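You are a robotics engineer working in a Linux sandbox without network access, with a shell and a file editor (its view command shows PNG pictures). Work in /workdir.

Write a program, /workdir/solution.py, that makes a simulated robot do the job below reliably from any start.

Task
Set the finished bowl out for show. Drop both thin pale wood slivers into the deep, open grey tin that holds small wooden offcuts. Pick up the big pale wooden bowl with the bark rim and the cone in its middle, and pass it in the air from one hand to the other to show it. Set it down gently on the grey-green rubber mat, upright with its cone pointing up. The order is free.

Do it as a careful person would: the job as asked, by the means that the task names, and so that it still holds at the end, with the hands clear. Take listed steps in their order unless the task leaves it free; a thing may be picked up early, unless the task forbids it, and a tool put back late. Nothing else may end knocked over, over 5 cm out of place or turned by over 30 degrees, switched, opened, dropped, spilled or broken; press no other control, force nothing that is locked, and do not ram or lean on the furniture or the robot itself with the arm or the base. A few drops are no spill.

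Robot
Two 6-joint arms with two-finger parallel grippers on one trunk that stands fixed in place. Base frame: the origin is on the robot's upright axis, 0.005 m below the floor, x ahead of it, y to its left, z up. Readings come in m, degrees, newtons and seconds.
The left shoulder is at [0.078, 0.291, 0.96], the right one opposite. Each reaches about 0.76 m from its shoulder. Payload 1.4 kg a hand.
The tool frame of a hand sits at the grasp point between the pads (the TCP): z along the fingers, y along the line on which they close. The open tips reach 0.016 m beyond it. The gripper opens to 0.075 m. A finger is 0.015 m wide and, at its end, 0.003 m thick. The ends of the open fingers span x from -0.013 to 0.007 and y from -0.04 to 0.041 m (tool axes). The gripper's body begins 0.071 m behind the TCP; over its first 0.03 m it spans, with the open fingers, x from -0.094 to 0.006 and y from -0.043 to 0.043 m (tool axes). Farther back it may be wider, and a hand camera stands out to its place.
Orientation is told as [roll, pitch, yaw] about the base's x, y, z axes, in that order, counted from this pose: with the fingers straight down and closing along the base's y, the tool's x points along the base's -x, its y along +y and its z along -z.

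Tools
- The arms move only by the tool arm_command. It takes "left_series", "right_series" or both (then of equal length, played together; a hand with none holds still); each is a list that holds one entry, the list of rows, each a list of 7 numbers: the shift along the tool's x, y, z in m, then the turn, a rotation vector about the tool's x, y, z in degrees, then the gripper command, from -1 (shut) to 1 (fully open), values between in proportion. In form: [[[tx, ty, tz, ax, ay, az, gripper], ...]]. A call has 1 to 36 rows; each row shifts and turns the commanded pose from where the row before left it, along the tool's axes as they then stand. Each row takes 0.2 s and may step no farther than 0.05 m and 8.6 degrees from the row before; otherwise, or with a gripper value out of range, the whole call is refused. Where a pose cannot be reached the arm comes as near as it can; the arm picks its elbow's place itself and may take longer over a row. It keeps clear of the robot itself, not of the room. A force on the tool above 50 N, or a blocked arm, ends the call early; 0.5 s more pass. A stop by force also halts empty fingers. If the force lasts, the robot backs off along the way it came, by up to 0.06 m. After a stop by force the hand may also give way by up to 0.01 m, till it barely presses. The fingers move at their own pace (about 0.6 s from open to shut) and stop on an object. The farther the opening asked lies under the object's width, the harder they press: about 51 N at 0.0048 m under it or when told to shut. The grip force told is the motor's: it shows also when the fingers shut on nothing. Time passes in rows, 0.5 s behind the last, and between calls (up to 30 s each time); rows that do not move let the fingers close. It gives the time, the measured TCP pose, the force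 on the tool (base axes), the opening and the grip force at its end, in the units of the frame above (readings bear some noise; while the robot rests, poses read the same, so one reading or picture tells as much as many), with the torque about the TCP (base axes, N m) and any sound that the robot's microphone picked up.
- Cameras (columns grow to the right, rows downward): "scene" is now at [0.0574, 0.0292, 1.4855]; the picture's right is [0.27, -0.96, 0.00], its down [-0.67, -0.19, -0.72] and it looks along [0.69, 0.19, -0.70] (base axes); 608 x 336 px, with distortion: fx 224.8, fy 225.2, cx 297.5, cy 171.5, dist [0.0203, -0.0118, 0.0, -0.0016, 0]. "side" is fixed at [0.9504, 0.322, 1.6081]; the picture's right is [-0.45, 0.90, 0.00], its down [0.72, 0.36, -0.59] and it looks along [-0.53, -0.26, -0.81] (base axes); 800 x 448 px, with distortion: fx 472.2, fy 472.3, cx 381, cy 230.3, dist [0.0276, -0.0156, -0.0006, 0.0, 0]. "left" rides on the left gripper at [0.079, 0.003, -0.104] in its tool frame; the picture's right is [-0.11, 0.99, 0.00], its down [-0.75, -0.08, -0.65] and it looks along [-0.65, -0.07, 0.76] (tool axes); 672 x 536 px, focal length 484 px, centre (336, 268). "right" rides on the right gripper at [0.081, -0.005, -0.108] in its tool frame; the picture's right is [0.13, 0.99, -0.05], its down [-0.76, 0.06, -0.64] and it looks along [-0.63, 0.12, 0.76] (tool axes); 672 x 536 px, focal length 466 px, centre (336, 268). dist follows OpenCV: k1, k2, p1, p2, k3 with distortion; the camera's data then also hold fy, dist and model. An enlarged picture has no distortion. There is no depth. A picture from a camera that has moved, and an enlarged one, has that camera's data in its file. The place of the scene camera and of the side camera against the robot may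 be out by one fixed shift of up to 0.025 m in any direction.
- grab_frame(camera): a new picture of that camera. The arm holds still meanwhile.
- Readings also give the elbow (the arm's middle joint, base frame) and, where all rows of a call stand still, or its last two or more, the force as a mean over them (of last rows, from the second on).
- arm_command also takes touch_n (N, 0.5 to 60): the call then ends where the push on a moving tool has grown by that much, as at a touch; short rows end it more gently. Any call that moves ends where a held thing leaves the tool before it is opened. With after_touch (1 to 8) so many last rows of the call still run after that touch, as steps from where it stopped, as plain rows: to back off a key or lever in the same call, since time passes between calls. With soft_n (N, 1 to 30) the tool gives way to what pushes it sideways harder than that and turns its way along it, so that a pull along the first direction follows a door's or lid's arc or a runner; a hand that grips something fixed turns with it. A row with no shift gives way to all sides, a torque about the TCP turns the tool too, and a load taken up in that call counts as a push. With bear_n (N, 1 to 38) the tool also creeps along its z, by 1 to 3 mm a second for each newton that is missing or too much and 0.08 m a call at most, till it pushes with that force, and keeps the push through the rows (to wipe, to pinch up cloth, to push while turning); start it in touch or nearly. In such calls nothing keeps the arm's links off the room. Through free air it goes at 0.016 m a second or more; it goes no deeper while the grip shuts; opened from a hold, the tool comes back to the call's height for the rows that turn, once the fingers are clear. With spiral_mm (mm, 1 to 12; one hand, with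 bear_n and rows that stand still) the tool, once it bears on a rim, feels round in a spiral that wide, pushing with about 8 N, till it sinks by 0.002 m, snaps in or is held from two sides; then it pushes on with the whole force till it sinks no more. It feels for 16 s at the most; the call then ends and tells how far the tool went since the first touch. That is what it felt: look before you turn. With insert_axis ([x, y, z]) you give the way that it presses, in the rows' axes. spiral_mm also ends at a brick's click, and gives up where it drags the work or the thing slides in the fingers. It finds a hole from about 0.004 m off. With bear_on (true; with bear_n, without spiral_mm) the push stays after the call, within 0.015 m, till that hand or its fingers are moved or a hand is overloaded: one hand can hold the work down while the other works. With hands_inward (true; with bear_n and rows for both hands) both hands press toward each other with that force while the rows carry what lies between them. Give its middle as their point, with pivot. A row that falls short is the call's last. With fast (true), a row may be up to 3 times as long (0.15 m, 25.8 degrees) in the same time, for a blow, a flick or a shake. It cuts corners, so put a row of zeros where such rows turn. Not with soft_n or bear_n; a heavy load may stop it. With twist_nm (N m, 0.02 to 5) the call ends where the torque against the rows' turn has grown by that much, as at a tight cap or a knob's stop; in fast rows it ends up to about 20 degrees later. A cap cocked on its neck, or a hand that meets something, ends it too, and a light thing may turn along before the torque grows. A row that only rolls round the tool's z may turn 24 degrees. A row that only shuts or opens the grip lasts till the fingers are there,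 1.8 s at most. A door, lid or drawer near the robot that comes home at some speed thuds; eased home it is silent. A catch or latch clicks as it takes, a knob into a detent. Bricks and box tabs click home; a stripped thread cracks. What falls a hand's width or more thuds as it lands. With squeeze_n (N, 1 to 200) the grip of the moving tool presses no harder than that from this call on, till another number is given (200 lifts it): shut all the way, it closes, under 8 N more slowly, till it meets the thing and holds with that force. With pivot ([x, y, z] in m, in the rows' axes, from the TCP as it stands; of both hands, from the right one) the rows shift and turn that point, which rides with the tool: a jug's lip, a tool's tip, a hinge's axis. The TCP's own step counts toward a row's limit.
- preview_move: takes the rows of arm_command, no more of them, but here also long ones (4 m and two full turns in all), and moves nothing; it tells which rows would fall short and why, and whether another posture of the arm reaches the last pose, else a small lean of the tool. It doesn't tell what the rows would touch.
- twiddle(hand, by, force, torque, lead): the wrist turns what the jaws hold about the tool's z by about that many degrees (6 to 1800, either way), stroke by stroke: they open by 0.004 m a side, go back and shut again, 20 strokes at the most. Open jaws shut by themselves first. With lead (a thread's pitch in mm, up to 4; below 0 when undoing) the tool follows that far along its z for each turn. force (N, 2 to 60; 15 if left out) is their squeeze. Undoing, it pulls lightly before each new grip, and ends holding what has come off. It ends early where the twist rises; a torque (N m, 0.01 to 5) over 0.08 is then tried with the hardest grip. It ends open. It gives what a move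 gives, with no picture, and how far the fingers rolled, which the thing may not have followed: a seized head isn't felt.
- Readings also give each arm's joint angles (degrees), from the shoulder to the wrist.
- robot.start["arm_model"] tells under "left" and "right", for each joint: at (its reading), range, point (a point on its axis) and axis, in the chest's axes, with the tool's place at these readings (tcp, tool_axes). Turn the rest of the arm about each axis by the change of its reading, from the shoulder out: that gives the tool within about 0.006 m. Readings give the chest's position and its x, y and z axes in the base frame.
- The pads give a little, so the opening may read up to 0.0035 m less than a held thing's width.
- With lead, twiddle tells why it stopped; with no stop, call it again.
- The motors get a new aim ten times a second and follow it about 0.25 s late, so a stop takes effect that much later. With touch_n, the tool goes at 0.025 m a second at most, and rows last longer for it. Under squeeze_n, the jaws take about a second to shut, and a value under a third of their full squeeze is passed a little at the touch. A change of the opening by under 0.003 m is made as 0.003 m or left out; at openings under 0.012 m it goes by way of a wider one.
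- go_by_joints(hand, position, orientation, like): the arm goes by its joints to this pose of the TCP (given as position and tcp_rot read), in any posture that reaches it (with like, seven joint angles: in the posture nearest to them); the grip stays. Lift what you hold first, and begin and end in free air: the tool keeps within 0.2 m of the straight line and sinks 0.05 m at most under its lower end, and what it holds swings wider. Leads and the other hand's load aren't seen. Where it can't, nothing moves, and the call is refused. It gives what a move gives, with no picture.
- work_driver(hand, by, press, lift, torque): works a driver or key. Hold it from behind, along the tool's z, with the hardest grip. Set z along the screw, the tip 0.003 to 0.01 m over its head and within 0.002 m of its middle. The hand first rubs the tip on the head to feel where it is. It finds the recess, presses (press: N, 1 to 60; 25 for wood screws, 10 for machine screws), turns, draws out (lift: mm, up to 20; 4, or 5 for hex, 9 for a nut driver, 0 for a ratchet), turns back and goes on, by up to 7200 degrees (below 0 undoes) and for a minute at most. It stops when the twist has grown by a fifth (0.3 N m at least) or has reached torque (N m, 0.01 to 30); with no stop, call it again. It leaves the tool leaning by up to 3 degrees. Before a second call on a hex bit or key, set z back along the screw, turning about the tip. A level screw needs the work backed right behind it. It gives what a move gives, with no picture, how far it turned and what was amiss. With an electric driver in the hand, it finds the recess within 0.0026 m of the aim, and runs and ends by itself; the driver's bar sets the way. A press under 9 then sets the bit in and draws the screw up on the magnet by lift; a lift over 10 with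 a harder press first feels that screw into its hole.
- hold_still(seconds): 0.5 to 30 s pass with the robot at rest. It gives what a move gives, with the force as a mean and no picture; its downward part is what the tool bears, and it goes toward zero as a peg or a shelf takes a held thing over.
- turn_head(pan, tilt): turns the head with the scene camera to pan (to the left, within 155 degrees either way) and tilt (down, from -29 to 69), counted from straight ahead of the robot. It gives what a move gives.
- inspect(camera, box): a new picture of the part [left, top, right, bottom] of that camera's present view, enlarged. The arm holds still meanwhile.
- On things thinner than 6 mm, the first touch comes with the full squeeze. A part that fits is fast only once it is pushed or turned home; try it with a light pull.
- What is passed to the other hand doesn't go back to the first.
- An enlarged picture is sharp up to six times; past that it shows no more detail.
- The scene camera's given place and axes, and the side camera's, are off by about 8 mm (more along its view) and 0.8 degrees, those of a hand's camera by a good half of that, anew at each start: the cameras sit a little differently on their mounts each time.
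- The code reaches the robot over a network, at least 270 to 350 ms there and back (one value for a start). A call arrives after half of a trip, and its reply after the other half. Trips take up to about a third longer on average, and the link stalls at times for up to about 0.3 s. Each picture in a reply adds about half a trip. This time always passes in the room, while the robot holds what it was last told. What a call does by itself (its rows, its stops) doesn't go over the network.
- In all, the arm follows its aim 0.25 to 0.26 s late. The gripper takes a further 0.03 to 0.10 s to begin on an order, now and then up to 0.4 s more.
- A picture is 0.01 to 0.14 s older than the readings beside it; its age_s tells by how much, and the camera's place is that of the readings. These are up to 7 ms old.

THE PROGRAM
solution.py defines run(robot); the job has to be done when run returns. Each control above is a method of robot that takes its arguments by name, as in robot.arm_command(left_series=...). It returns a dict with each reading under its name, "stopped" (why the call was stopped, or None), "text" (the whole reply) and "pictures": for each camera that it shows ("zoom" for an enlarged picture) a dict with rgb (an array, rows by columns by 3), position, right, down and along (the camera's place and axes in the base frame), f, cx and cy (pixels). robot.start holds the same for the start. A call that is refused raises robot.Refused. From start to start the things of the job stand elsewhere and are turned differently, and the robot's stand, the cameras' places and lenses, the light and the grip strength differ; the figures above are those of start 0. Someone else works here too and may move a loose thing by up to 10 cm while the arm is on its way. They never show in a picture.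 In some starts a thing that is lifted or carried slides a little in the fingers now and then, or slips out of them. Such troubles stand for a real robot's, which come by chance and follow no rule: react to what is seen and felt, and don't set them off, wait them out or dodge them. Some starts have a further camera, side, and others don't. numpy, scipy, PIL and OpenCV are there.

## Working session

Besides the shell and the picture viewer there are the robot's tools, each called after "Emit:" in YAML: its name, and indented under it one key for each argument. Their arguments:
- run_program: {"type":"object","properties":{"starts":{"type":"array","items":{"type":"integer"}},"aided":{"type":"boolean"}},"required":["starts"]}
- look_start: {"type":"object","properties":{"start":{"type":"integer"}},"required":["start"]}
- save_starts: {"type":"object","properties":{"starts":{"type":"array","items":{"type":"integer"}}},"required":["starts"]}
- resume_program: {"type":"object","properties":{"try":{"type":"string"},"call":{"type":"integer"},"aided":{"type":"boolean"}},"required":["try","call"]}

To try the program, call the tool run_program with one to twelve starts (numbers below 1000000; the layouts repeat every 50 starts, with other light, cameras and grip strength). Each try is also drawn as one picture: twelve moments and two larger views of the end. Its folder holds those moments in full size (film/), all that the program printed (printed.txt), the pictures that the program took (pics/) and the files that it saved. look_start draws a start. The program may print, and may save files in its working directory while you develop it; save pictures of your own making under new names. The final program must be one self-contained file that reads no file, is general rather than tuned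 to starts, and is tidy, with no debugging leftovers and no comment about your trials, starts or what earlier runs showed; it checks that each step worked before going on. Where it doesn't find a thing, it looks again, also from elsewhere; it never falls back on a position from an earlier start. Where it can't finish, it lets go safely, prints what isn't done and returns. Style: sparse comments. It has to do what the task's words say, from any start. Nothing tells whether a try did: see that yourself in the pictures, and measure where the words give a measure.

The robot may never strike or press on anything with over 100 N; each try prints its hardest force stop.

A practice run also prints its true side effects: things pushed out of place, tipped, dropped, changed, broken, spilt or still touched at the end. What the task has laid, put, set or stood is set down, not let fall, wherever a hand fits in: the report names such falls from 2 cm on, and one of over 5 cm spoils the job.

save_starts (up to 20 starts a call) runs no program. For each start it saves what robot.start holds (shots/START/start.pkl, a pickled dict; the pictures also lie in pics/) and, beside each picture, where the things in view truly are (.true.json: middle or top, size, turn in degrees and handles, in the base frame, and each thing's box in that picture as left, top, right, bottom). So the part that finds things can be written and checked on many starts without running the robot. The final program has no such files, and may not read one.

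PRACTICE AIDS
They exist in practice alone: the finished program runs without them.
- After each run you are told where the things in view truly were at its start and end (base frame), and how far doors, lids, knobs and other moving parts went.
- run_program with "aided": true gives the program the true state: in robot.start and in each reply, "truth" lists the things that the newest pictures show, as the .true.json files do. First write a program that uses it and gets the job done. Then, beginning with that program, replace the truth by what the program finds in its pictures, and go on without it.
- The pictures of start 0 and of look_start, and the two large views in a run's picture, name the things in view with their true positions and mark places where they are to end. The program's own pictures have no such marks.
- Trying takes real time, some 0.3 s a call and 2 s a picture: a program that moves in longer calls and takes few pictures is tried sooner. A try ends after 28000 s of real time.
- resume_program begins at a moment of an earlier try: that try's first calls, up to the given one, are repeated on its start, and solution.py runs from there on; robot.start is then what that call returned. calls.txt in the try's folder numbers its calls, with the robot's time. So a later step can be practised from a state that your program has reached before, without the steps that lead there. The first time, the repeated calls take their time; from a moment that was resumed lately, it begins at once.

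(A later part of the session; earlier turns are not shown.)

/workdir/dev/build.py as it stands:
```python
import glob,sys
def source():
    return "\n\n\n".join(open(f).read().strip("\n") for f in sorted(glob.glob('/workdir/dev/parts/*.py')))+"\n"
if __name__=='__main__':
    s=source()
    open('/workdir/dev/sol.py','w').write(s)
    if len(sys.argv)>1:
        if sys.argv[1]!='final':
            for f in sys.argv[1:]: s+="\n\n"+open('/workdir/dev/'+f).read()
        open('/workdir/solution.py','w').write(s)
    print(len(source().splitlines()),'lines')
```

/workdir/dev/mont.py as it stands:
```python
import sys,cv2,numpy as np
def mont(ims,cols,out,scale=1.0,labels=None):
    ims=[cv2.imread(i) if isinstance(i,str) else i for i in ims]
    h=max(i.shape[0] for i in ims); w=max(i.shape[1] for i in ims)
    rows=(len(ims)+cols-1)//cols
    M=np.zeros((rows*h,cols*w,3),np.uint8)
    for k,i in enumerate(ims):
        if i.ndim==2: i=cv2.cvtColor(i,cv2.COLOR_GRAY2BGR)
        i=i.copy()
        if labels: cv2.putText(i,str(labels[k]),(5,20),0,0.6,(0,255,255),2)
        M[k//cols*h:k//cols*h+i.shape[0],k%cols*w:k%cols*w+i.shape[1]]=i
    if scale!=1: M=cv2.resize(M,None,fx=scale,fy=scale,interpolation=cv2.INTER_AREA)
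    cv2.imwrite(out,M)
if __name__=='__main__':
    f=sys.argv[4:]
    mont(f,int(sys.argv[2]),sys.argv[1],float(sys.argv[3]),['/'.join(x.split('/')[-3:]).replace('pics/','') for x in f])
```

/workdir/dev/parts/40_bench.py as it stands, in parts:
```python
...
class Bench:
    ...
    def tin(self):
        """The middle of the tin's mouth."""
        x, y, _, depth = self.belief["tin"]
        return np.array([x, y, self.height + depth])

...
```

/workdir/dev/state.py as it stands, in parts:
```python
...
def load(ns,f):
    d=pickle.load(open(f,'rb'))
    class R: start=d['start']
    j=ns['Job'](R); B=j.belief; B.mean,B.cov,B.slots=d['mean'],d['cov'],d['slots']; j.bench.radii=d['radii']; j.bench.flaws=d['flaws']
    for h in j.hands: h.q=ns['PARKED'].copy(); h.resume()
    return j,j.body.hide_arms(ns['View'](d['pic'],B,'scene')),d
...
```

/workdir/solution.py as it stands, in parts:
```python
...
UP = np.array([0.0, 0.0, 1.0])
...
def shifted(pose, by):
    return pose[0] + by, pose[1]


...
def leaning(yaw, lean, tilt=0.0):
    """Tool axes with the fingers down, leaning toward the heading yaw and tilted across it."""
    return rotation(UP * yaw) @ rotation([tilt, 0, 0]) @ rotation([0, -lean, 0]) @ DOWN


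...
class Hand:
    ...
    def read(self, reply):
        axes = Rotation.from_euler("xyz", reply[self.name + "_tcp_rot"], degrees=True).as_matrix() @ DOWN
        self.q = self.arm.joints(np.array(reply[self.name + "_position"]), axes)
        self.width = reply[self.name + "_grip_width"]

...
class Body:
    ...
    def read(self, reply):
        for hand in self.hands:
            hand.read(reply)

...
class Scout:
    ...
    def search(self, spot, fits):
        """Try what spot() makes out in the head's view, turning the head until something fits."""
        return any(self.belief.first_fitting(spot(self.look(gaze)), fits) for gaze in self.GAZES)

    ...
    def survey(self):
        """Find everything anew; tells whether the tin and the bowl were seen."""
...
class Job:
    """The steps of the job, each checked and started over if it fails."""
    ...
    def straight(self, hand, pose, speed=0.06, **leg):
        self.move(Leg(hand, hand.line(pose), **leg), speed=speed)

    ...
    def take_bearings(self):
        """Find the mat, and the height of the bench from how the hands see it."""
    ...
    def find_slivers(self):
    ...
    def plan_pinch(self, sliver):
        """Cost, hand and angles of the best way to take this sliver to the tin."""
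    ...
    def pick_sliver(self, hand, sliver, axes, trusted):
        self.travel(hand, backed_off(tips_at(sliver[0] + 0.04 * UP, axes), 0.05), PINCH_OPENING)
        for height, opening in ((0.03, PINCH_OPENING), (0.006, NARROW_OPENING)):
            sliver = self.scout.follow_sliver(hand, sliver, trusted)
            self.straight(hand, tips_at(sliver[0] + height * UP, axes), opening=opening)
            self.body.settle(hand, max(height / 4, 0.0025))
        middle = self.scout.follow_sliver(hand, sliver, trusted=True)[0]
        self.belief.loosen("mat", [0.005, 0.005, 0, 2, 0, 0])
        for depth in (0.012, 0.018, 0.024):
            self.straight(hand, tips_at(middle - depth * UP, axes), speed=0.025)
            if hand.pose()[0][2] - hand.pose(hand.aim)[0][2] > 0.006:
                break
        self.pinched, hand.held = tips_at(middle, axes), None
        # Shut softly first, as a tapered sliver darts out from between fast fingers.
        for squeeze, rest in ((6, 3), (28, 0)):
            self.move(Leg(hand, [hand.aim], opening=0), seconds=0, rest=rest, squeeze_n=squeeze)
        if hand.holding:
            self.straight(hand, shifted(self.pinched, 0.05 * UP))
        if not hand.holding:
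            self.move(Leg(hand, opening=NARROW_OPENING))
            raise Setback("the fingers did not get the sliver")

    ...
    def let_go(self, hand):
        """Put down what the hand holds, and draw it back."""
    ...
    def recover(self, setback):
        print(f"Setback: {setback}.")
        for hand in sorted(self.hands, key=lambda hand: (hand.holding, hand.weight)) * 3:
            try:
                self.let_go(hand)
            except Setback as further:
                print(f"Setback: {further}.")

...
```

Emit:
run_program:
  starts: [99,149,167,118,133,113,107,135]
  aided: true

```text
start 99: the program ran to its end; ended at 288 s after 150 calls; force stops 0; side effects: none; picture: runs/030_start99/film.png
truly, at the start (base frame, m): wood sliver middle [0.415, -0.078, 0.75], turned -2.0 degrees; scrap tin middle [0.477, -0.315, 0.771], turned 174.0 degrees; wood sliver middle [0.409, -0.163, 0.75], turned -2.0 degrees; volcano bowl middle [0.422, 0.261, 0.801], turned 94.0 degrees; rubber mat top [0.44, -0.118, 0.748], turned -4.0 degrees; parted off stub middle [0.456, -0.312, 0.757], turned 174.0 degrees; rubber mat middle [0.44, -0.118, 0.746], turned -2.0 degrees; parted off stub middle [0.488, -0.298, 0.759], turned 174.0 degrees; parted off stub middle [0.485, -0.333, 0.76], turned 174.0 degrees; felt wax applicator middle [0.58, -0.314, 0.763], turned -56.0 degrees; oil applicator middle [0.677, -0.137, 0.763], turned 41.0 degrees; mount board show card middle [0.653, -0.388, 0.744], turned -86.0 degrees
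truly, at the end (base frame, m): wood sliver middle [0.484, -0.318, 0.76], turned -1.0 degrees; scrap tin middle [0.477, -0.315, 0.771], turned 174.0 degrees; wood sliver middle [0.484, -0.31, 0.752], turned -10.0 degrees; volcano bowl middle [0.44, -0.112, 0.805], turned 63.0 degrees; rubber mat top [0.443, -0.119, 0.748], turned -4.0 degrees; lid middle [0.35, 0.552, 0.835], turned -125.0 degrees; green dye bottle middle [0.35, 0.552, 0.791], turned -125.0 degrees
truly, parts that move: bench cupboard door turns from 0 (shut) to 100 (open) degrees: 0 at the start, 0 to 0 on the way, 0 at the end; top drawer slides from 0 (shut) to 339 (open) mm: 0 at the start, 0 to 0 on the way, 0 at the end
Setback: the bowl is not seen where it stood.
Done.

start 149: the program ran to its end; ended at 253 s after 136 calls; force stops 0; side effects: none; picture: runs/030_start149/film.png
truly, at the start (base frame, m): wood sliver middle [0.415, -0.078, 0.75], turned -2.0 degrees; scrap tin middle [0.477, -0.315, 0.771], turned 174.0 degrees; wood sliver middle [0.409, -0.163, 0.75], turned -2.0 degrees; volcano bowl middle [0.422, 0.261, 0.801], turned 94.0 degrees; rubber mat top [0.44, -0.118, 0.748], turned -4.0 degrees; rubber mat middle [0.44, -0.118, 0.746], turned -2.0 degrees; parted off stub middle [0.456, -0.312, 0.757], turned 174.0 degrees; parted off stub middle [0.488, -0.298, 0.759], turned 174.0 degrees; parted off stub middle [0.485, -0.333, 0.76], turned 174.0 degrees; felt wax applicator middle [0.58, -0.314, 0.763], turned -56.0 degrees; oil applicator middle [0.677, -0.137, 0.763], turned 41.0 degrees; mount board show card middle [0.653, -0.388, 0.744], turned -86.0 degrees
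truly, at the end (base frame, m): wood sliver middle [0.488, -0.312, 0.76], turned 2.0 degrees; scrap tin middle [0.477, -0.315, 0.771], turned 174.0 degrees; wood sliver middle [0.468, -0.327, 0.752], turned 41.0 degrees; volcano bowl middle [0.442, -0.118, 0.805], turned 62.0 degrees; rubber mat top [0.441, -0.117, 0.748], turned -4.0 degrees; lid middle [0.35, 0.552, 0.835], turned -125.0 degrees; green dye bottle middle [0.35, 0.552, 0.791], turned -125.0 degrees
truly, parts that move: bench cupboard door turns from 0 (shut) to 100 (open) degrees: 0 at the start, 0 to 0 on the way, 0 at the end; top drawer slides from 0 (shut) to 339 (open) mm: 0 at the start, 0 to 0 on the way, 0 at the end; second drawer slides from 0 (shut) to 339 (open) mm: 0 at the start, 0 to 0 on the way, 0 at the end
Done.

start 167: the program ran to its end; ended at 292 s after 154 calls; force stops 0; side effects: none; picture: runs/030_start167/film.png
truly, at the start (base frame, m): wood sliver middle [0.449, 0.122, 0.742], turned 1.0 degrees; scrap tin middle [0.564, -0.111, 0.762], turned -109.0 degrees; wood sliver middle [0.447, 0.04, 0.742], turned 1.0 degrees; volcano bowl middle [0.44, 0.415, 0.792], turned 96.0 degrees; rubber mat top [0.476, 0.085, 0.741], turned -1.0 degrees; rubber mat middle [0.476, 0.085, 0.738], turned 1.0 degrees; parted off stub middle [0.551, -0.097, 0.752], turned -109.0 degrees; parted off stub middle [0.558, -0.129, 0.75], turned -109.0 degrees; parted off stub middle [0.583, -0.107, 0.752], turned -109.0 degrees; lid middle [0.563, -0.289, 0.868], turned -72.0 degrees; penetrating oil can middle [0.563, -0.289, 0.806], turned -72.0 degrees
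truly, at the end (base frame, m): wood sliver middle [0.554, -0.108, 0.751], turned 23.0 degrees; scrap tin middle [0.564, -0.111, 0.762], turned -109.0 degrees; wood sliver middle [0.549, -0.122, 0.744], turned -121.0 degrees; volcano bowl middle [0.473, 0.087, 0.797], turned 97.0 degrees; rubber mat top [0.476, 0.085, 0.741], turned -1.0 degrees
truly, parts that move: bench cupboard door turns from 0 (shut) to 100 (open) degrees: 0 at the start, 0 to 0 on the way, 0 at the end; top drawer slides from 0 (shut) to 332 (open) mm: 0 at the start, 0 to 0 on the way, 0 at the end; second drawer slides from 0 (shut) to 332 (open) mm: 0 at the start, 0 to 0 on the way, 0 at the end
Setback: the sliver no longer lies where it lay.
Done.

start 118: the program ran to its end; ended at 252 s after 136 calls; force stops 0; side effects: none; picture: runs/030_start118/film.png
truly, at the start (base frame, m): wood sliver middle [0.416, 0.179, 0.771], turned 8.0 degrees; scrap tin middle [0.469, -0.102, 0.792], turned 10.0 degrees; wood sliver middle [0.424, 0.094, 0.771], turned 8.0 degrees; volcano bowl middle [0.457, 0.391, 0.822], turned 12.0 degrees; rubber mat top [0.448, 0.144, 0.769], turned 6.0 degrees; rubber mat middle [0.448, 0.144, 0.767], turned 8.0 degrees; parted off stub middle [0.456, -0.087, 0.78], turned 10.0 degrees; parted off stub middle [0.462, -0.122, 0.782], turned 10.0 degrees; parted off stub middle [0.489, -0.099, 0.779], turned 10.0 degrees; lid middle [0.351, 0.609, 0.894], turned -112.0 degrees; glue bottle middle [0.464, -0.292, 0.844], turned 168.0 degrees; oil bottle middle [0.351, 0.609, 0.831], turned -112.0 degrees; oil applicator middle [0.635, -0.083, 0.783], turned 58.0 degrees
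truly, at the end (base frame, m): wood sliver middle [0.468, -0.11, 0.773], turned -24.0 degrees; scrap tin middle [0.469, -0.102, 0.792], turned 10.0 degrees; wood sliver middle [0.476, -0.109, 0.77], turned -30.0 degrees; volcano bowl middle [0.445, 0.153, 0.826], turned 13.0 degrees; rubber mat top [0.452, 0.148, 0.769], turned 5.0 degrees; lid middle [0.351, 0.609, 0.894], turned -112.0 degrees; oil bottle middle [0.351, 0.609, 0.831], turned -112.0 degrees
truly, parts that move: bench cupboard door turns from 0 (shut) to 100 (open) degrees: 0 at the start, 0 to 0 on the way, 0 at the end; top drawer slides from 0 (shut) to 341 (open) mm: 0 at the start, 0 to 0 on the way, 0 at the end; second drawer slides from 0 (shut) to 341 (open) mm: 0 at the start, 0 to 0 on the way, 0 at the end
Done.

start 133: the program ran to its end; ended at 250 s after 134 calls; force stops 0; side effects: none; picture: runs/030_start133/film.png
truly, at the start (base frame, m): wood sliver middle [0.403, -0.026, 0.787], turned 6.0 degrees; scrap tin middle [0.432, -0.245, 0.808], turned 5.0 degrees; wood sliver middle [0.409, -0.114, 0.787], turned 6.0 degrees; volcano bowl middle [0.433, 0.236, 0.839], turned -83.0 degrees; rubber mat top [0.435, -0.063, 0.785], turned 4.0 degrees; parted off stub middle [0.42, -0.228, 0.796], turned 5.0 degrees; parted off stub middle [0.423, -0.264, 0.797], turned 5.0 degrees; parted off stub middle [0.452, -0.244, 0.795], turned 5.0 degrees; rubber mat middle [0.435, -0.063, 0.782], turned 6.0 degrees; felt wax applicator middle [0.606, -0.199, 0.799], turned 4.0 degrees; oil applicator middle [0.623, -0.106, 0.799], turned 28.0 degrees
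truly, at the end (base frame, m): wood sliver middle [0.426, -0.242, 0.786], turned 31.0 degrees; scrap tin middle [0.432, -0.245, 0.808], turned 5.0 degrees; wood sliver middle [0.428, -0.249, 0.789], turned -22.0 degrees; volcano bowl middle [0.433, -0.058, 0.844], turned -82.0 degrees; rubber mat top [0.435, -0.063, 0.785], turned 4.0 degrees; lid middle [0.419, 0.546, 0.919], turned 170.0 degrees; penetrating oil can middle [0.419, 0.546, 0.853], turned 170.0 degrees; parted off stub middle [0.423, -0.265, 0.797], turned 5.0 degrees
truly, parts that move: bench cupboard door turns from 0 (shut) to 100 (open) degrees: 0 at the start, 0 to 0 on the way, 0 at the end; top drawer slides from 0 (shut) to 351 (open) mm: 0 at the start, 0 to 0 on the way, 0 at the end
Done.

start 113: the program ran to its end; ended at 373 s after 201 calls; force stops 0; side effects: none; picture: runs/030_start113/film.png
truly, at the start (base frame, m): wood sliver middle [0.423, 0.081, 0.765], turned -1.0 degrees; scrap tin middle [0.513, -0.167, 0.786], turned 13.0 degrees; wood sliver middle [0.418, -0.004, 0.765], turned -1.0 degrees; volcano bowl middle [0.434, 0.342, 0.816], turned -94.0 degrees; rubber mat top [0.449, 0.042, 0.763], turned -3.0 degrees; rubber mat middle [0.449, 0.042, 0.761], turned -1.0 degrees; lid middle [0.4, -0.37, 0.9], turned -19.0 degrees; parted off stub middle [0.5, -0.153, 0.775], turned 13.0 degrees; parted off stub middle [0.508, -0.186, 0.775], turned 13.0 degrees; parted off stub middle [0.532, -0.163, 0.772], turned 13.0 degrees; penetrating oil can middle [0.4, -0.37, 0.833], turned -19.0 degrees
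truly, at the end (base frame, m): wood sliver middle [0.513, -0.161, 0.764], turned 42.0 degrees; scrap tin middle [0.513, -0.167, 0.786], turned 13.0 degrees; wood sliver middle [0.523, -0.174, 0.766], turned -33.0 degrees; volcano bowl middle [0.457, 0.056, 0.82], turned -124.0 degrees; rubber mat top [0.466, 0.055, 0.763], turned -2.0 degrees; lid middle [0.4, -0.37, 0.9], turned -19.0 degrees; lid middle [0.392, 0.703, 0.975], turned -116.0 degrees; penetrating oil can middle [0.4, -0.37, 0.833], turned -19.0 degrees; deionised water bottle middle [0.392, 0.703, 0.87], turned -116.0 degrees
truly, parts that move: bench cupboard door turns from 0 (shut) to 100 (open) degrees: 0 at the start, 0 to 0 on the way, 0 at the end; top drawer slides from 0 (shut) to 339 (open) mm: 0 at the start, 0 to 0 on the way, 0 at the end; second drawer slides from 0 (shut) to 339 (open) mm: 0 at the start, 0 to 0 on the way, 0 at the end
Setback: a move was cut short: stopped in row 3 (right hand): the held thing left the tool; the commanded pose is now the measured one.
Setback: a move was cut short: stopped in row 4 (right hand): the held thing left the tool; the commanded pose is now the measured one.
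Setback: the sliver no longer lies where it lay.
Done.

start 107: the program ran to its end; ended at 264 s after 141 calls; force stops 0; side effects: none; picture: runs/030_start107/film.png
truly, at the start (base frame, m): wood sliver middle [0.477, 0.027, 0.85], turned 5.0 degrees; scrap tin middle [0.638, -0.185, 0.874], turned 97.0 degrees; wood sliver middle [0.482, -0.066, 0.85], turned 5.0 degrees; volcano bowl middle [0.474, 0.327, 0.906], turned 92.0 degrees; rubber mat top [0.511, -0.013, 0.848], turned 3.0 degrees; lid middle [0.425, 0.641, 0.94], turned 132.0 degrees; parted off stub middle [0.659, -0.194, 0.861], turned 97.0 degrees; green dye bottle middle [0.425, 0.641, 0.893], turned 132.0 degrees; rubber mat middle [0.511, -0.013, 0.846], turned 5.0 degrees; felt wax applicator middle [0.743, -0.316, 0.864], turned 29.0 degrees; oil applicator middle [0.767, -0.198, 0.864], turned 66.0 degrees; mount board show card middle [0.761, -0.459, 0.844], turned -84.0 degrees; bench cupboard door middle [0.417, -0.155, 0.469], turned to 0.0 degrees (shut 0.0, open 100.0)
truly, at the end (base frame, m): wood sliver middle [0.637, -0.176, 0.852], turned 25.0 degrees; scrap tin middle [0.638, -0.185, 0.874], turned 97.0 degrees; wood sliver middle [0.648, -0.182, 0.852], turned 33.0 degrees; volcano bowl middle [0.515, -0.008, 0.911], turned 108.0 degrees; rubber mat top [0.511, -0.013, 0.848], turned 3.0 degrees; lid middle [0.425, 0.641, 0.94], turned 132.0 degrees; green dye bottle middle [0.425, 0.641, 0.893], turned 132.0 degrees
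truly, parts that move: bench cupboard door turns from 0 (shut) to 100 (open) degrees: 0 at the start, 0 to 0 on the way, 0 at the end; top drawer slides from 0 (shut) to 375 (open) mm: 0 at the start, 0 to 0 on the way, 0 at the end; second drawer slides from 0 (shut) to 375 (open) mm: 0 at the start, 0 to 0 on the way, 0 at the end
Done.

start 135: the program ran to its end; ended at 255 s after 136 calls; force stops 0; side effects: none; picture: runs/030_start135/film.png
truly, at the start (base frame, m): wood sliver middle [0.489, 0.087, 0.768], turned 3.0 degrees; scrap tin middle [0.496, -0.148, 0.788], turned -101.0 degrees; wood sliver middle [0.491, 0.002, 0.768], turned 3.0 degrees; volcano bowl middle [0.467, 0.419, 0.818], turned 105.0 degrees; rubber mat top [0.518, 0.049, 0.766], turned 1.0 degrees; parted off stub middle [0.48, -0.135, 0.779], turned -101.0 degrees; parted off stub middle [0.492, -0.167, 0.775], turned -101.0 degrees; parted off stub middle [0.514, -0.141, 0.776], turned -101.0 degrees; lid middle [0.502, -0.306, 0.895], turned -109.0 degrees; rubber mat middle [0.518, 0.049, 0.763], turned 3.0 degrees; oil bottle middle [0.502, -0.306, 0.83], turned -109.0 degrees
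truly, at the end (base frame, m): wood sliver middle [0.493, -0.144, 0.766], turned 48.0 degrees; scrap tin middle [0.496, -0.148, 0.788], turned -101.0 degrees; wood sliver middle [0.49, -0.155, 0.772], turned -162.0 degrees; volcano bowl middle [0.516, 0.055, 0.823], turned 151.0 degrees; rubber mat top [0.518, 0.049, 0.766], turned 1.0 degrees; lid middle [0.502, -0.306, 0.895], turned -109.0 degrees
truly, parts that move: bench cupboard door turns from 0 (shut) to 100 (open) degrees: 0 at the start, 0 to 0 on the way, 0 at the end; top drawer slides from 0 (shut) to 341 (open) mm: 0 at the start, 0 to 0 on the way, 0 at the end; second drawer slides from 0 (shut) to 341 (open) mm: 0 at the start, 0 to 0 on the way, 0 at the end
Done.
```

```bash
cd /workdir/dev && python build.py final >/dev/null; python summ.py 030 | cut -c1-140; grep -h " pick_bowl" ../runs/030*/out.txt | awk '{print $4}' | cut -c2-6 | tr '\n' ' '; echo; grep -B3 -A1 "fit bowl.*FAILED" ../runs/030_start99/out.txt | sed 's/  */ /g' | cut -c1-130; grep -B5 NOTE ../runs/030_start113/out.txt | sed 's/  */ /g' | cut -c1-125; ls ../runs/030_start99 | grep FAIL
```

```text
030_start99 pinch 0.119r 0.117r 0.0449r hand 30.9 1.86 6.66 2.76 F10 e13 sh 0.94 0.94 0.84 tilt 3
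       92 159 fit bowl scene FAILED [429 263 0][0.3 -0.0 0.7] true [420 179 4] tilt 3 yaw 94.0
       92 159 recover (the bowl is not seen where it stood)
030_start107 pinch 0.645r 0.404r 0.644r hand 1 1.38 F10 e23 sh 0.92 0.78 0.78 tilt 4
030_start113 pinch 0.0285r 0.0361r 0.041r 0.0558r 0.0758r 0.061r 0.464r 0.0797r 0.643r hand 4.1 1.21 F10 e26 sh 0.96 0.92 0.84 tilt 4
       8 20 fit mat left FAILED err [-36 -14 37]
       28 50 NOTE arm_command stopped in row 3 (right hand): the held thing left the tool; the commanded pose is now the measured one
       29 51 recover (a move was cut short: stopped in row 3 (right hand): the held thing left the tool; the commanded pose is now the m
       52 93 NOTE arm_command stopped in row 4 (right hand): the held thing left the tool; the commanded pose is now the measured one
       53 94 recover (a move was cut short: stopped in row 4 (right hand): the held thing left the tool; the commanded pose is now the m
       69 121 recover (the sliver no longer lies where it lay)
      201 369 fit mat scene FAILED err [-17 -4 3]
030_start118 pinch 0.181r 0.542l 0.631l hand 6.67 0.345 F9 e18 sh 0.9 0.91 0.78 tilt 3
      136 248 fit mat scene FAILED err [11 8 5]
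030_start133 pinch 0.000443r 0.000289r 0.000943r hand 4.83 1.73 F8 e14 sh 0.93 0.93 0.84 tilt 2
030_start135 pinch 0.0203r 0.38r 0.232r hand 6.18 1.29 F11 e16 sh 0.9 0.94 0.87 tilt 3
030_start149 pinch 9.26e-05r 0.000187r 0.00156r hand 23.2 1.84 F11 e26 sh 0.93 0.93 0.88 tilt 5
       8 20 fit mat left FAILED err [-15 8 54]
030_start167 pinch 0.0689r 0.387r 0.388r 0.0812r hand 1.56 3.6 F10 e22 sh 0.9 0.94 0.85 tilt 2
       52 98 recover (the sliver no longer lies where it lay)
right right right right right right right right right 
 89 153 fit bowl right 0.94 [429 263 0][0.3 -0.0 0.7] true [422 261 3] tilt 0 yaw 94.0
 90 157 mv r [463 74 851] e [-2 2 9] [0.1 -0.4 -0.0] q [26 65 58 32 30 35] w49.9/0 F [-5 -1 2] 
 91 159 mv r [465 72 846] e [0 0 3] [0.3 -0.1 -0.1] q [25 66 57 32 30 35] w49.9/0 F [-5 -2 3] 
 92 159 fit bowl scene FAILED [429 263 0][0.3 -0.0 0.7] true [420 179 4] tilt 3 yaw 94.0
 92 159 recover (the bowl is not seen where it stood)
 24 42 mv r [397 -9 794] e [-1 0 -1] [-0.1 -0.0 0.1] q [44 42 88 32 106 45] w23.8/0 F [-3 -2 1] 
 25 42 fit mat right 1.00 err [-14 -6 6]
 25 42 slivers right [('[402 -8 773]', 177, 32, '[-16 -4 8]')]
 26 46 mv r [400 -7 783] e [1 1 6] [0.1 0.2 -0.1] q [44 44 89 29 106 45] w23.8/0 F [1 1 4] 
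 27 49 mv r [402 -6 783] e [3 2 6] [0.4 -0.5 -0.1] q [44 44 89 28 106 45] w7.8/4 F [1 1 3] 
 28 50 NOTE arm_command stopped in row 3 (right hand): the held thing left the tool; the commanded pose is now the measured o
--
 48 83 fit mat right 1.00 err [-15 -6 6]
 48 83 slivers right [('[415 -8 773]', 173, 33, '[-17 -5 8]')]
 49 86 mv r [413 -8 783] e [1 -0 6] [0.3 -0.1 0.5] q [42 46 86 31 107 47] w23.2/0 F [0 -1 4] 
 50 89 mv r [413 -8 783] e [1 -1 6] [0.1 -0.3 0.5] q [42 46 86 31 107 47] w7.3/9 F [-1 -0 3] 
 51 91 mv r [413 -8 783] e [1 -0 6] [0.1 -0.4 0.3] q [43 46 86 31 107 48] w6.5/25 F [-1 -2 4] 
 52 93 NOTE arm_command stopped in row 4 (right hand): the held thing left the tool; the commanded pose is now the measured o
o092_041_bowl_FAIL.jpg
```

```bash
cd /workdir/dev && cat > exp.py <<'E'
_V = dict(A=((6, 3), (28, 0)), B=((6, 3),), C=((6, 3), (14, 0)))
_SQ = [None]
def _run(robot):
    job = Job(robot); job.take_bearings(); out = {k: [] for k in _V}
    for k in list(_V) * 4:
        _SQ[0] = _V[k]
        job.scout.survey(); found = job.find_slivers()
        sliver = min(found[:2], key=lambda s: s[2]); cost, hand, angles = job.plan_pinch(sliver)
        try:
            job.pick_sliver(hand, sliver, leaning(*angles), False)
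            job.straight(hand, shifted(job.pinched, [0, -0.03, 0.1]), speed=0.12); job.straight(hand, shifted(job.pinched, 0.04 * UP), speed=0.12)
            out[k].append(f"{hand.width*1000:.1f}/{_S['rep'][hand.name+'_finger_force']:.0f}")
            job.let_go(hand)
        except Setback as e:
            out[k].append('moved' if 'longer' in str(e) else f"LOST@{_S['n']}")
            with contextlib.redirect_stdout(io.StringIO()): job.recover(e)
    print(' | '.join(k + ' ' + ' '.join(v) for k, v in out.items()))
E
python build.py dbg.py exp.py && sed -i 's/for squeeze, rest in ((6, 3), (28, 0)):/for squeeze, rest in _SQ[0]:/' ../solution.py && grep -c "_SQ\[0\]" ../solution.py
```

```text
1695 lines
2
```

Emit:
run_program:
  starts: [45,113,63,245]
  aided: true

```text
start 45: the program ran to its end; ended at 675 s after 337 calls; force stops 0; side effects: bowl mat was pushed out of place; picture: runs/031_start45/film.png
truly, at the start (base frame, m): wood sliver middle [0.455, 0.151, 0.746], turned 0.0 degrees; scrap tin middle [0.497, -0.194, 0.765], turned -78.0 degrees; wood sliver middle [0.453, 0.067, 0.746], turned 0.0 degrees; volcano bowl middle [0.435, 0.393, 0.796], turned 96.0 degrees; rubber mat top [0.482, 0.113, 0.744], turned -2.0 degrees; rubber mat middle [0.482, 0.113, 0.742], turned 0.0 degrees; parted off stub middle [0.478, -0.188, 0.756], turned -78.0 degrees; parted off stub middle [0.51, -0.181, 0.755], turned -78.0 degrees; parted off stub middle [0.501, -0.212, 0.753], turned -78.0 degrees; lid middle [0.385, 0.689, 0.957], turned -7.0 degrees; lid middle [0.46, -0.405, 0.894], turned -121.0 degrees; deionised water bottle middle [0.385, 0.689, 0.852], turned -7.0 degrees; glue bottle middle [0.723, 0.3, 0.821], turned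 14.0 degrees; penetrating oil can middle [0.46, -0.405, 0.821], turned -121.0 degrees; top drawer middle [0.53, 0.449, 0.618], slid to 0.0 (shut 0.0, open 0.336)
truly, at the end (base frame, m): wood sliver middle [0.496, 0.164, 0.746], turned 4.0 degrees; scrap tin middle [0.497, -0.194, 0.765], turned -78.0 degrees; wood sliver middle [0.616, 0.052, 0.746], turned -1.0 degrees; volcano bowl middle [0.435, 0.393, 0.796], turned 96.0 degrees; rubber mat top [0.532, 0.129, 0.744], turned 3.0 degrees; lid middle [0.385, 0.689, 0.957], turned -7.0 degrees; lid middle [0.46, -0.405, 0.894], turned -121.0 degrees; deionised water bottle middle [0.385, 0.689, 0.852], turned -7.0 degrees; penetrating oil can middle [0.46, -0.405, 0.821], turned -121.0 degrees
truly, parts that move: top drawer slides from 0 (shut) to 336 (open) mm: 0 at the start, 0 to 0 on the way, 0 at the end; bench cupboard door turns from 0 (shut) to 100 (open) degrees: 0 at the start, 0 to 0 on the way, 0 at the end
A 6.8/34 7.5/25 7.5/35 7.8/32 | B 7.3/36 LOST@143 7.0/7 8.3/4 | C 7.5/43 6.0/50 5.5/14 LOST@335

start 113: the program ran to its end; ended at 617 s after 324 calls; force stops 1, the hardest at 50 N; side effects: none; picture: runs/031_start113/film.png
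truly, at the start (base frame, m): wood sliver middle [0.423, 0.081, 0.765], turned -1.0 degrees; scrap tin middle [0.513, -0.167, 0.786], turned 13.0 degrees; wood sliver middle [0.418, -0.004, 0.765], turned -1.0 degrees; volcano bowl middle [0.434, 0.342, 0.816], turned -94.0 degrees; rubber mat top [0.449, 0.042, 0.763], turned -3.0 degrees; rubber mat middle [0.449, 0.042, 0.761], turned -1.0 degrees; lid middle [0.4, -0.37, 0.9], turned -19.0 degrees; parted off stub middle [0.5, -0.153, 0.775], turned 13.0 degrees; parted off stub middle [0.508, -0.186, 0.775], turned 13.0 degrees; parted off stub middle [0.532, -0.163, 0.772], turned 13.0 degrees; penetrating oil can middle [0.4, -0.37, 0.833], turned -19.0 degrees
truly, at the end (base frame, m): wood sliver middle [0.421, 0.097, 0.765], turned -1.0 degrees; scrap tin middle [0.513, -0.167, 0.786], turned 13.0 degrees; wood sliver middle [0.661, -0.017, 0.76], turned 19.0 degrees; volcano bowl middle [0.434, 0.342, 0.816], turned -94.0 degrees; rubber mat top [0.447, 0.061, 0.763], turned -2.0 degrees; lid middle [0.4, -0.37, 0.9], turned -19.0 degrees; lid middle [0.392, 0.703, 0.975], turned -116.0 degrees; penetrating oil can middle [0.4, -0.37, 0.833], turned -19.0 degrees; deionised water bottle middle [0.392, 0.703, 0.87], turned -116.0 degrees
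truly, parts that move: bench cupboard door turns from 0 (shut) to 100 (open) degrees: 0 at the start, 0 to 0 on the way, 0 at the end
A LOST@35 5.7/32 LOST@186 LOST@264 | B moved 5.7/10 6.7/30 6.2/8 | C LOST@77 8.1/10 LOST@239 5.9/10

start 63: the program ran to its end; ended at 605 s after 323 calls; force stops 0; side effects: none; picture: runs/031_start63/film.png
truly, at the start (base frame, m): wood sliver middle [0.423, 0.081, 0.765], turned -1.0 degrees; scrap tin middle [0.513, -0.167, 0.786], turned 13.0 degrees; wood sliver middle [0.418, -0.004, 0.765], turned -1.0 degrees; volcano bowl middle [0.434, 0.342, 0.816], turned -94.0 degrees; rubber mat top [0.449, 0.042, 0.763], turned -3.0 degrees; rubber mat middle [0.449, 0.042, 0.761], turned -1.0 degrees; lid middle [0.4, -0.37, 0.9], turned -19.0 degrees; parted off stub middle [0.5, -0.153, 0.775], turned 13.0 degrees; penetrating oil can middle [0.4, -0.37, 0.833], turned -19.0 degrees; parted off stub middle [0.508, -0.186, 0.775], turned 13.0 degrees; parted off stub middle [0.532, -0.163, 0.772], turned 13.0 degrees
truly, at the end (base frame, m): wood sliver middle [0.42, 0.115, 0.765], turned 3.0 degrees; scrap tin middle [0.513, -0.167, 0.786], turned 13.0 degrees; wood sliver middle [0.547, 0.0, 0.765], turned 28.0 degrees; volcano bowl middle [0.434, 0.342, 0.816], turned -94.0 degrees; rubber mat top [0.446, 0.087, 0.763], turned 2.0 degrees; lid middle [0.4, -0.37, 0.9], turned -19.0 degrees; lid middle [0.392, 0.703, 0.975], turned -116.0 degrees; penetrating oil can middle [0.4, -0.37, 0.833], turned -19.0 degrees; deionised water bottle middle [0.392, 0.703, 0.87], turned -116.0 degrees
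truly, parts that move: bench cupboard door turns from 0 (shut) to 100 (open) degrees: 0 at the start, 0 to 0 on the way, 0 at the end
A 7.3/45 7.6/28 7.3/48 7.6/28 | B 5.9/9 LOST@128 8.4/5 7.8/21 | C moved 7.6/38 LOST@237 8.1/10

start 245: the program ran to its end; ended at 591 s after 315 calls; force stops 0; side effects: none; picture: runs/031_start245/film.png
truly, at the start (base frame, m): wood sliver middle [0.455, 0.151, 0.746], turned 0.0 degrees; scrap tin middle [0.497, -0.194, 0.765], turned -78.0 degrees; wood sliver middle [0.453, 0.067, 0.746], turned 0.0 degrees; volcano bowl middle [0.435, 0.393, 0.796], turned 96.0 degrees; rubber mat top [0.482, 0.113, 0.744], turned -2.0 degrees; rubber mat middle [0.482, 0.113, 0.742], turned 0.0 degrees; lid middle [0.46, -0.405, 0.894], turned -121.0 degrees; penetrating oil can middle [0.46, -0.405, 0.821], turned -121.0 degrees; glue bottle middle [0.723, 0.3, 0.821], turned 14.0 degrees
truly, at the end (base frame, m): wood sliver middle [0.474, 0.158, 0.746], turned -7.0 degrees; scrap tin middle [0.497, -0.194, 0.765], turned -78.0 degrees; wood sliver middle [0.479, 0.012, 0.741], turned -9.0 degrees; volcano bowl middle [0.435, 0.393, 0.796], turned 96.0 degrees; rubber mat top [0.501, 0.123, 0.744], turned -10.0 degrees; lid middle [0.385, 0.689, 0.957], turned -7.0 degrees; lid middle [0.46, -0.405, 0.894], turned -121.0 degrees; deionised water bottle middle [0.385, 0.689, 0.852], turned -7.0 degrees; penetrating oil can middle [0.46, -0.405, 0.821], turned -121.0 degrees
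truly, parts that move: top drawer slides from 0 (shut) to 336 (open) mm: 0 at the start, 0 to 0 on the way, 0 at the end; bench cupboard door turns from 0 (shut) to 100 (open) degrees: 0 at the start, 0 to 0 on the way, 0 at the end
A 7.2/43 7.4/25 LOST@188 LOST@264 | B 7.4/28 LOST@141 LOST@212 LOST@288 | C 7.3/42 LOST@164 7.3/40 LOST@313
```

```bash
cd /workdir/dev && python build.py final
```

```text
1695 lines
```

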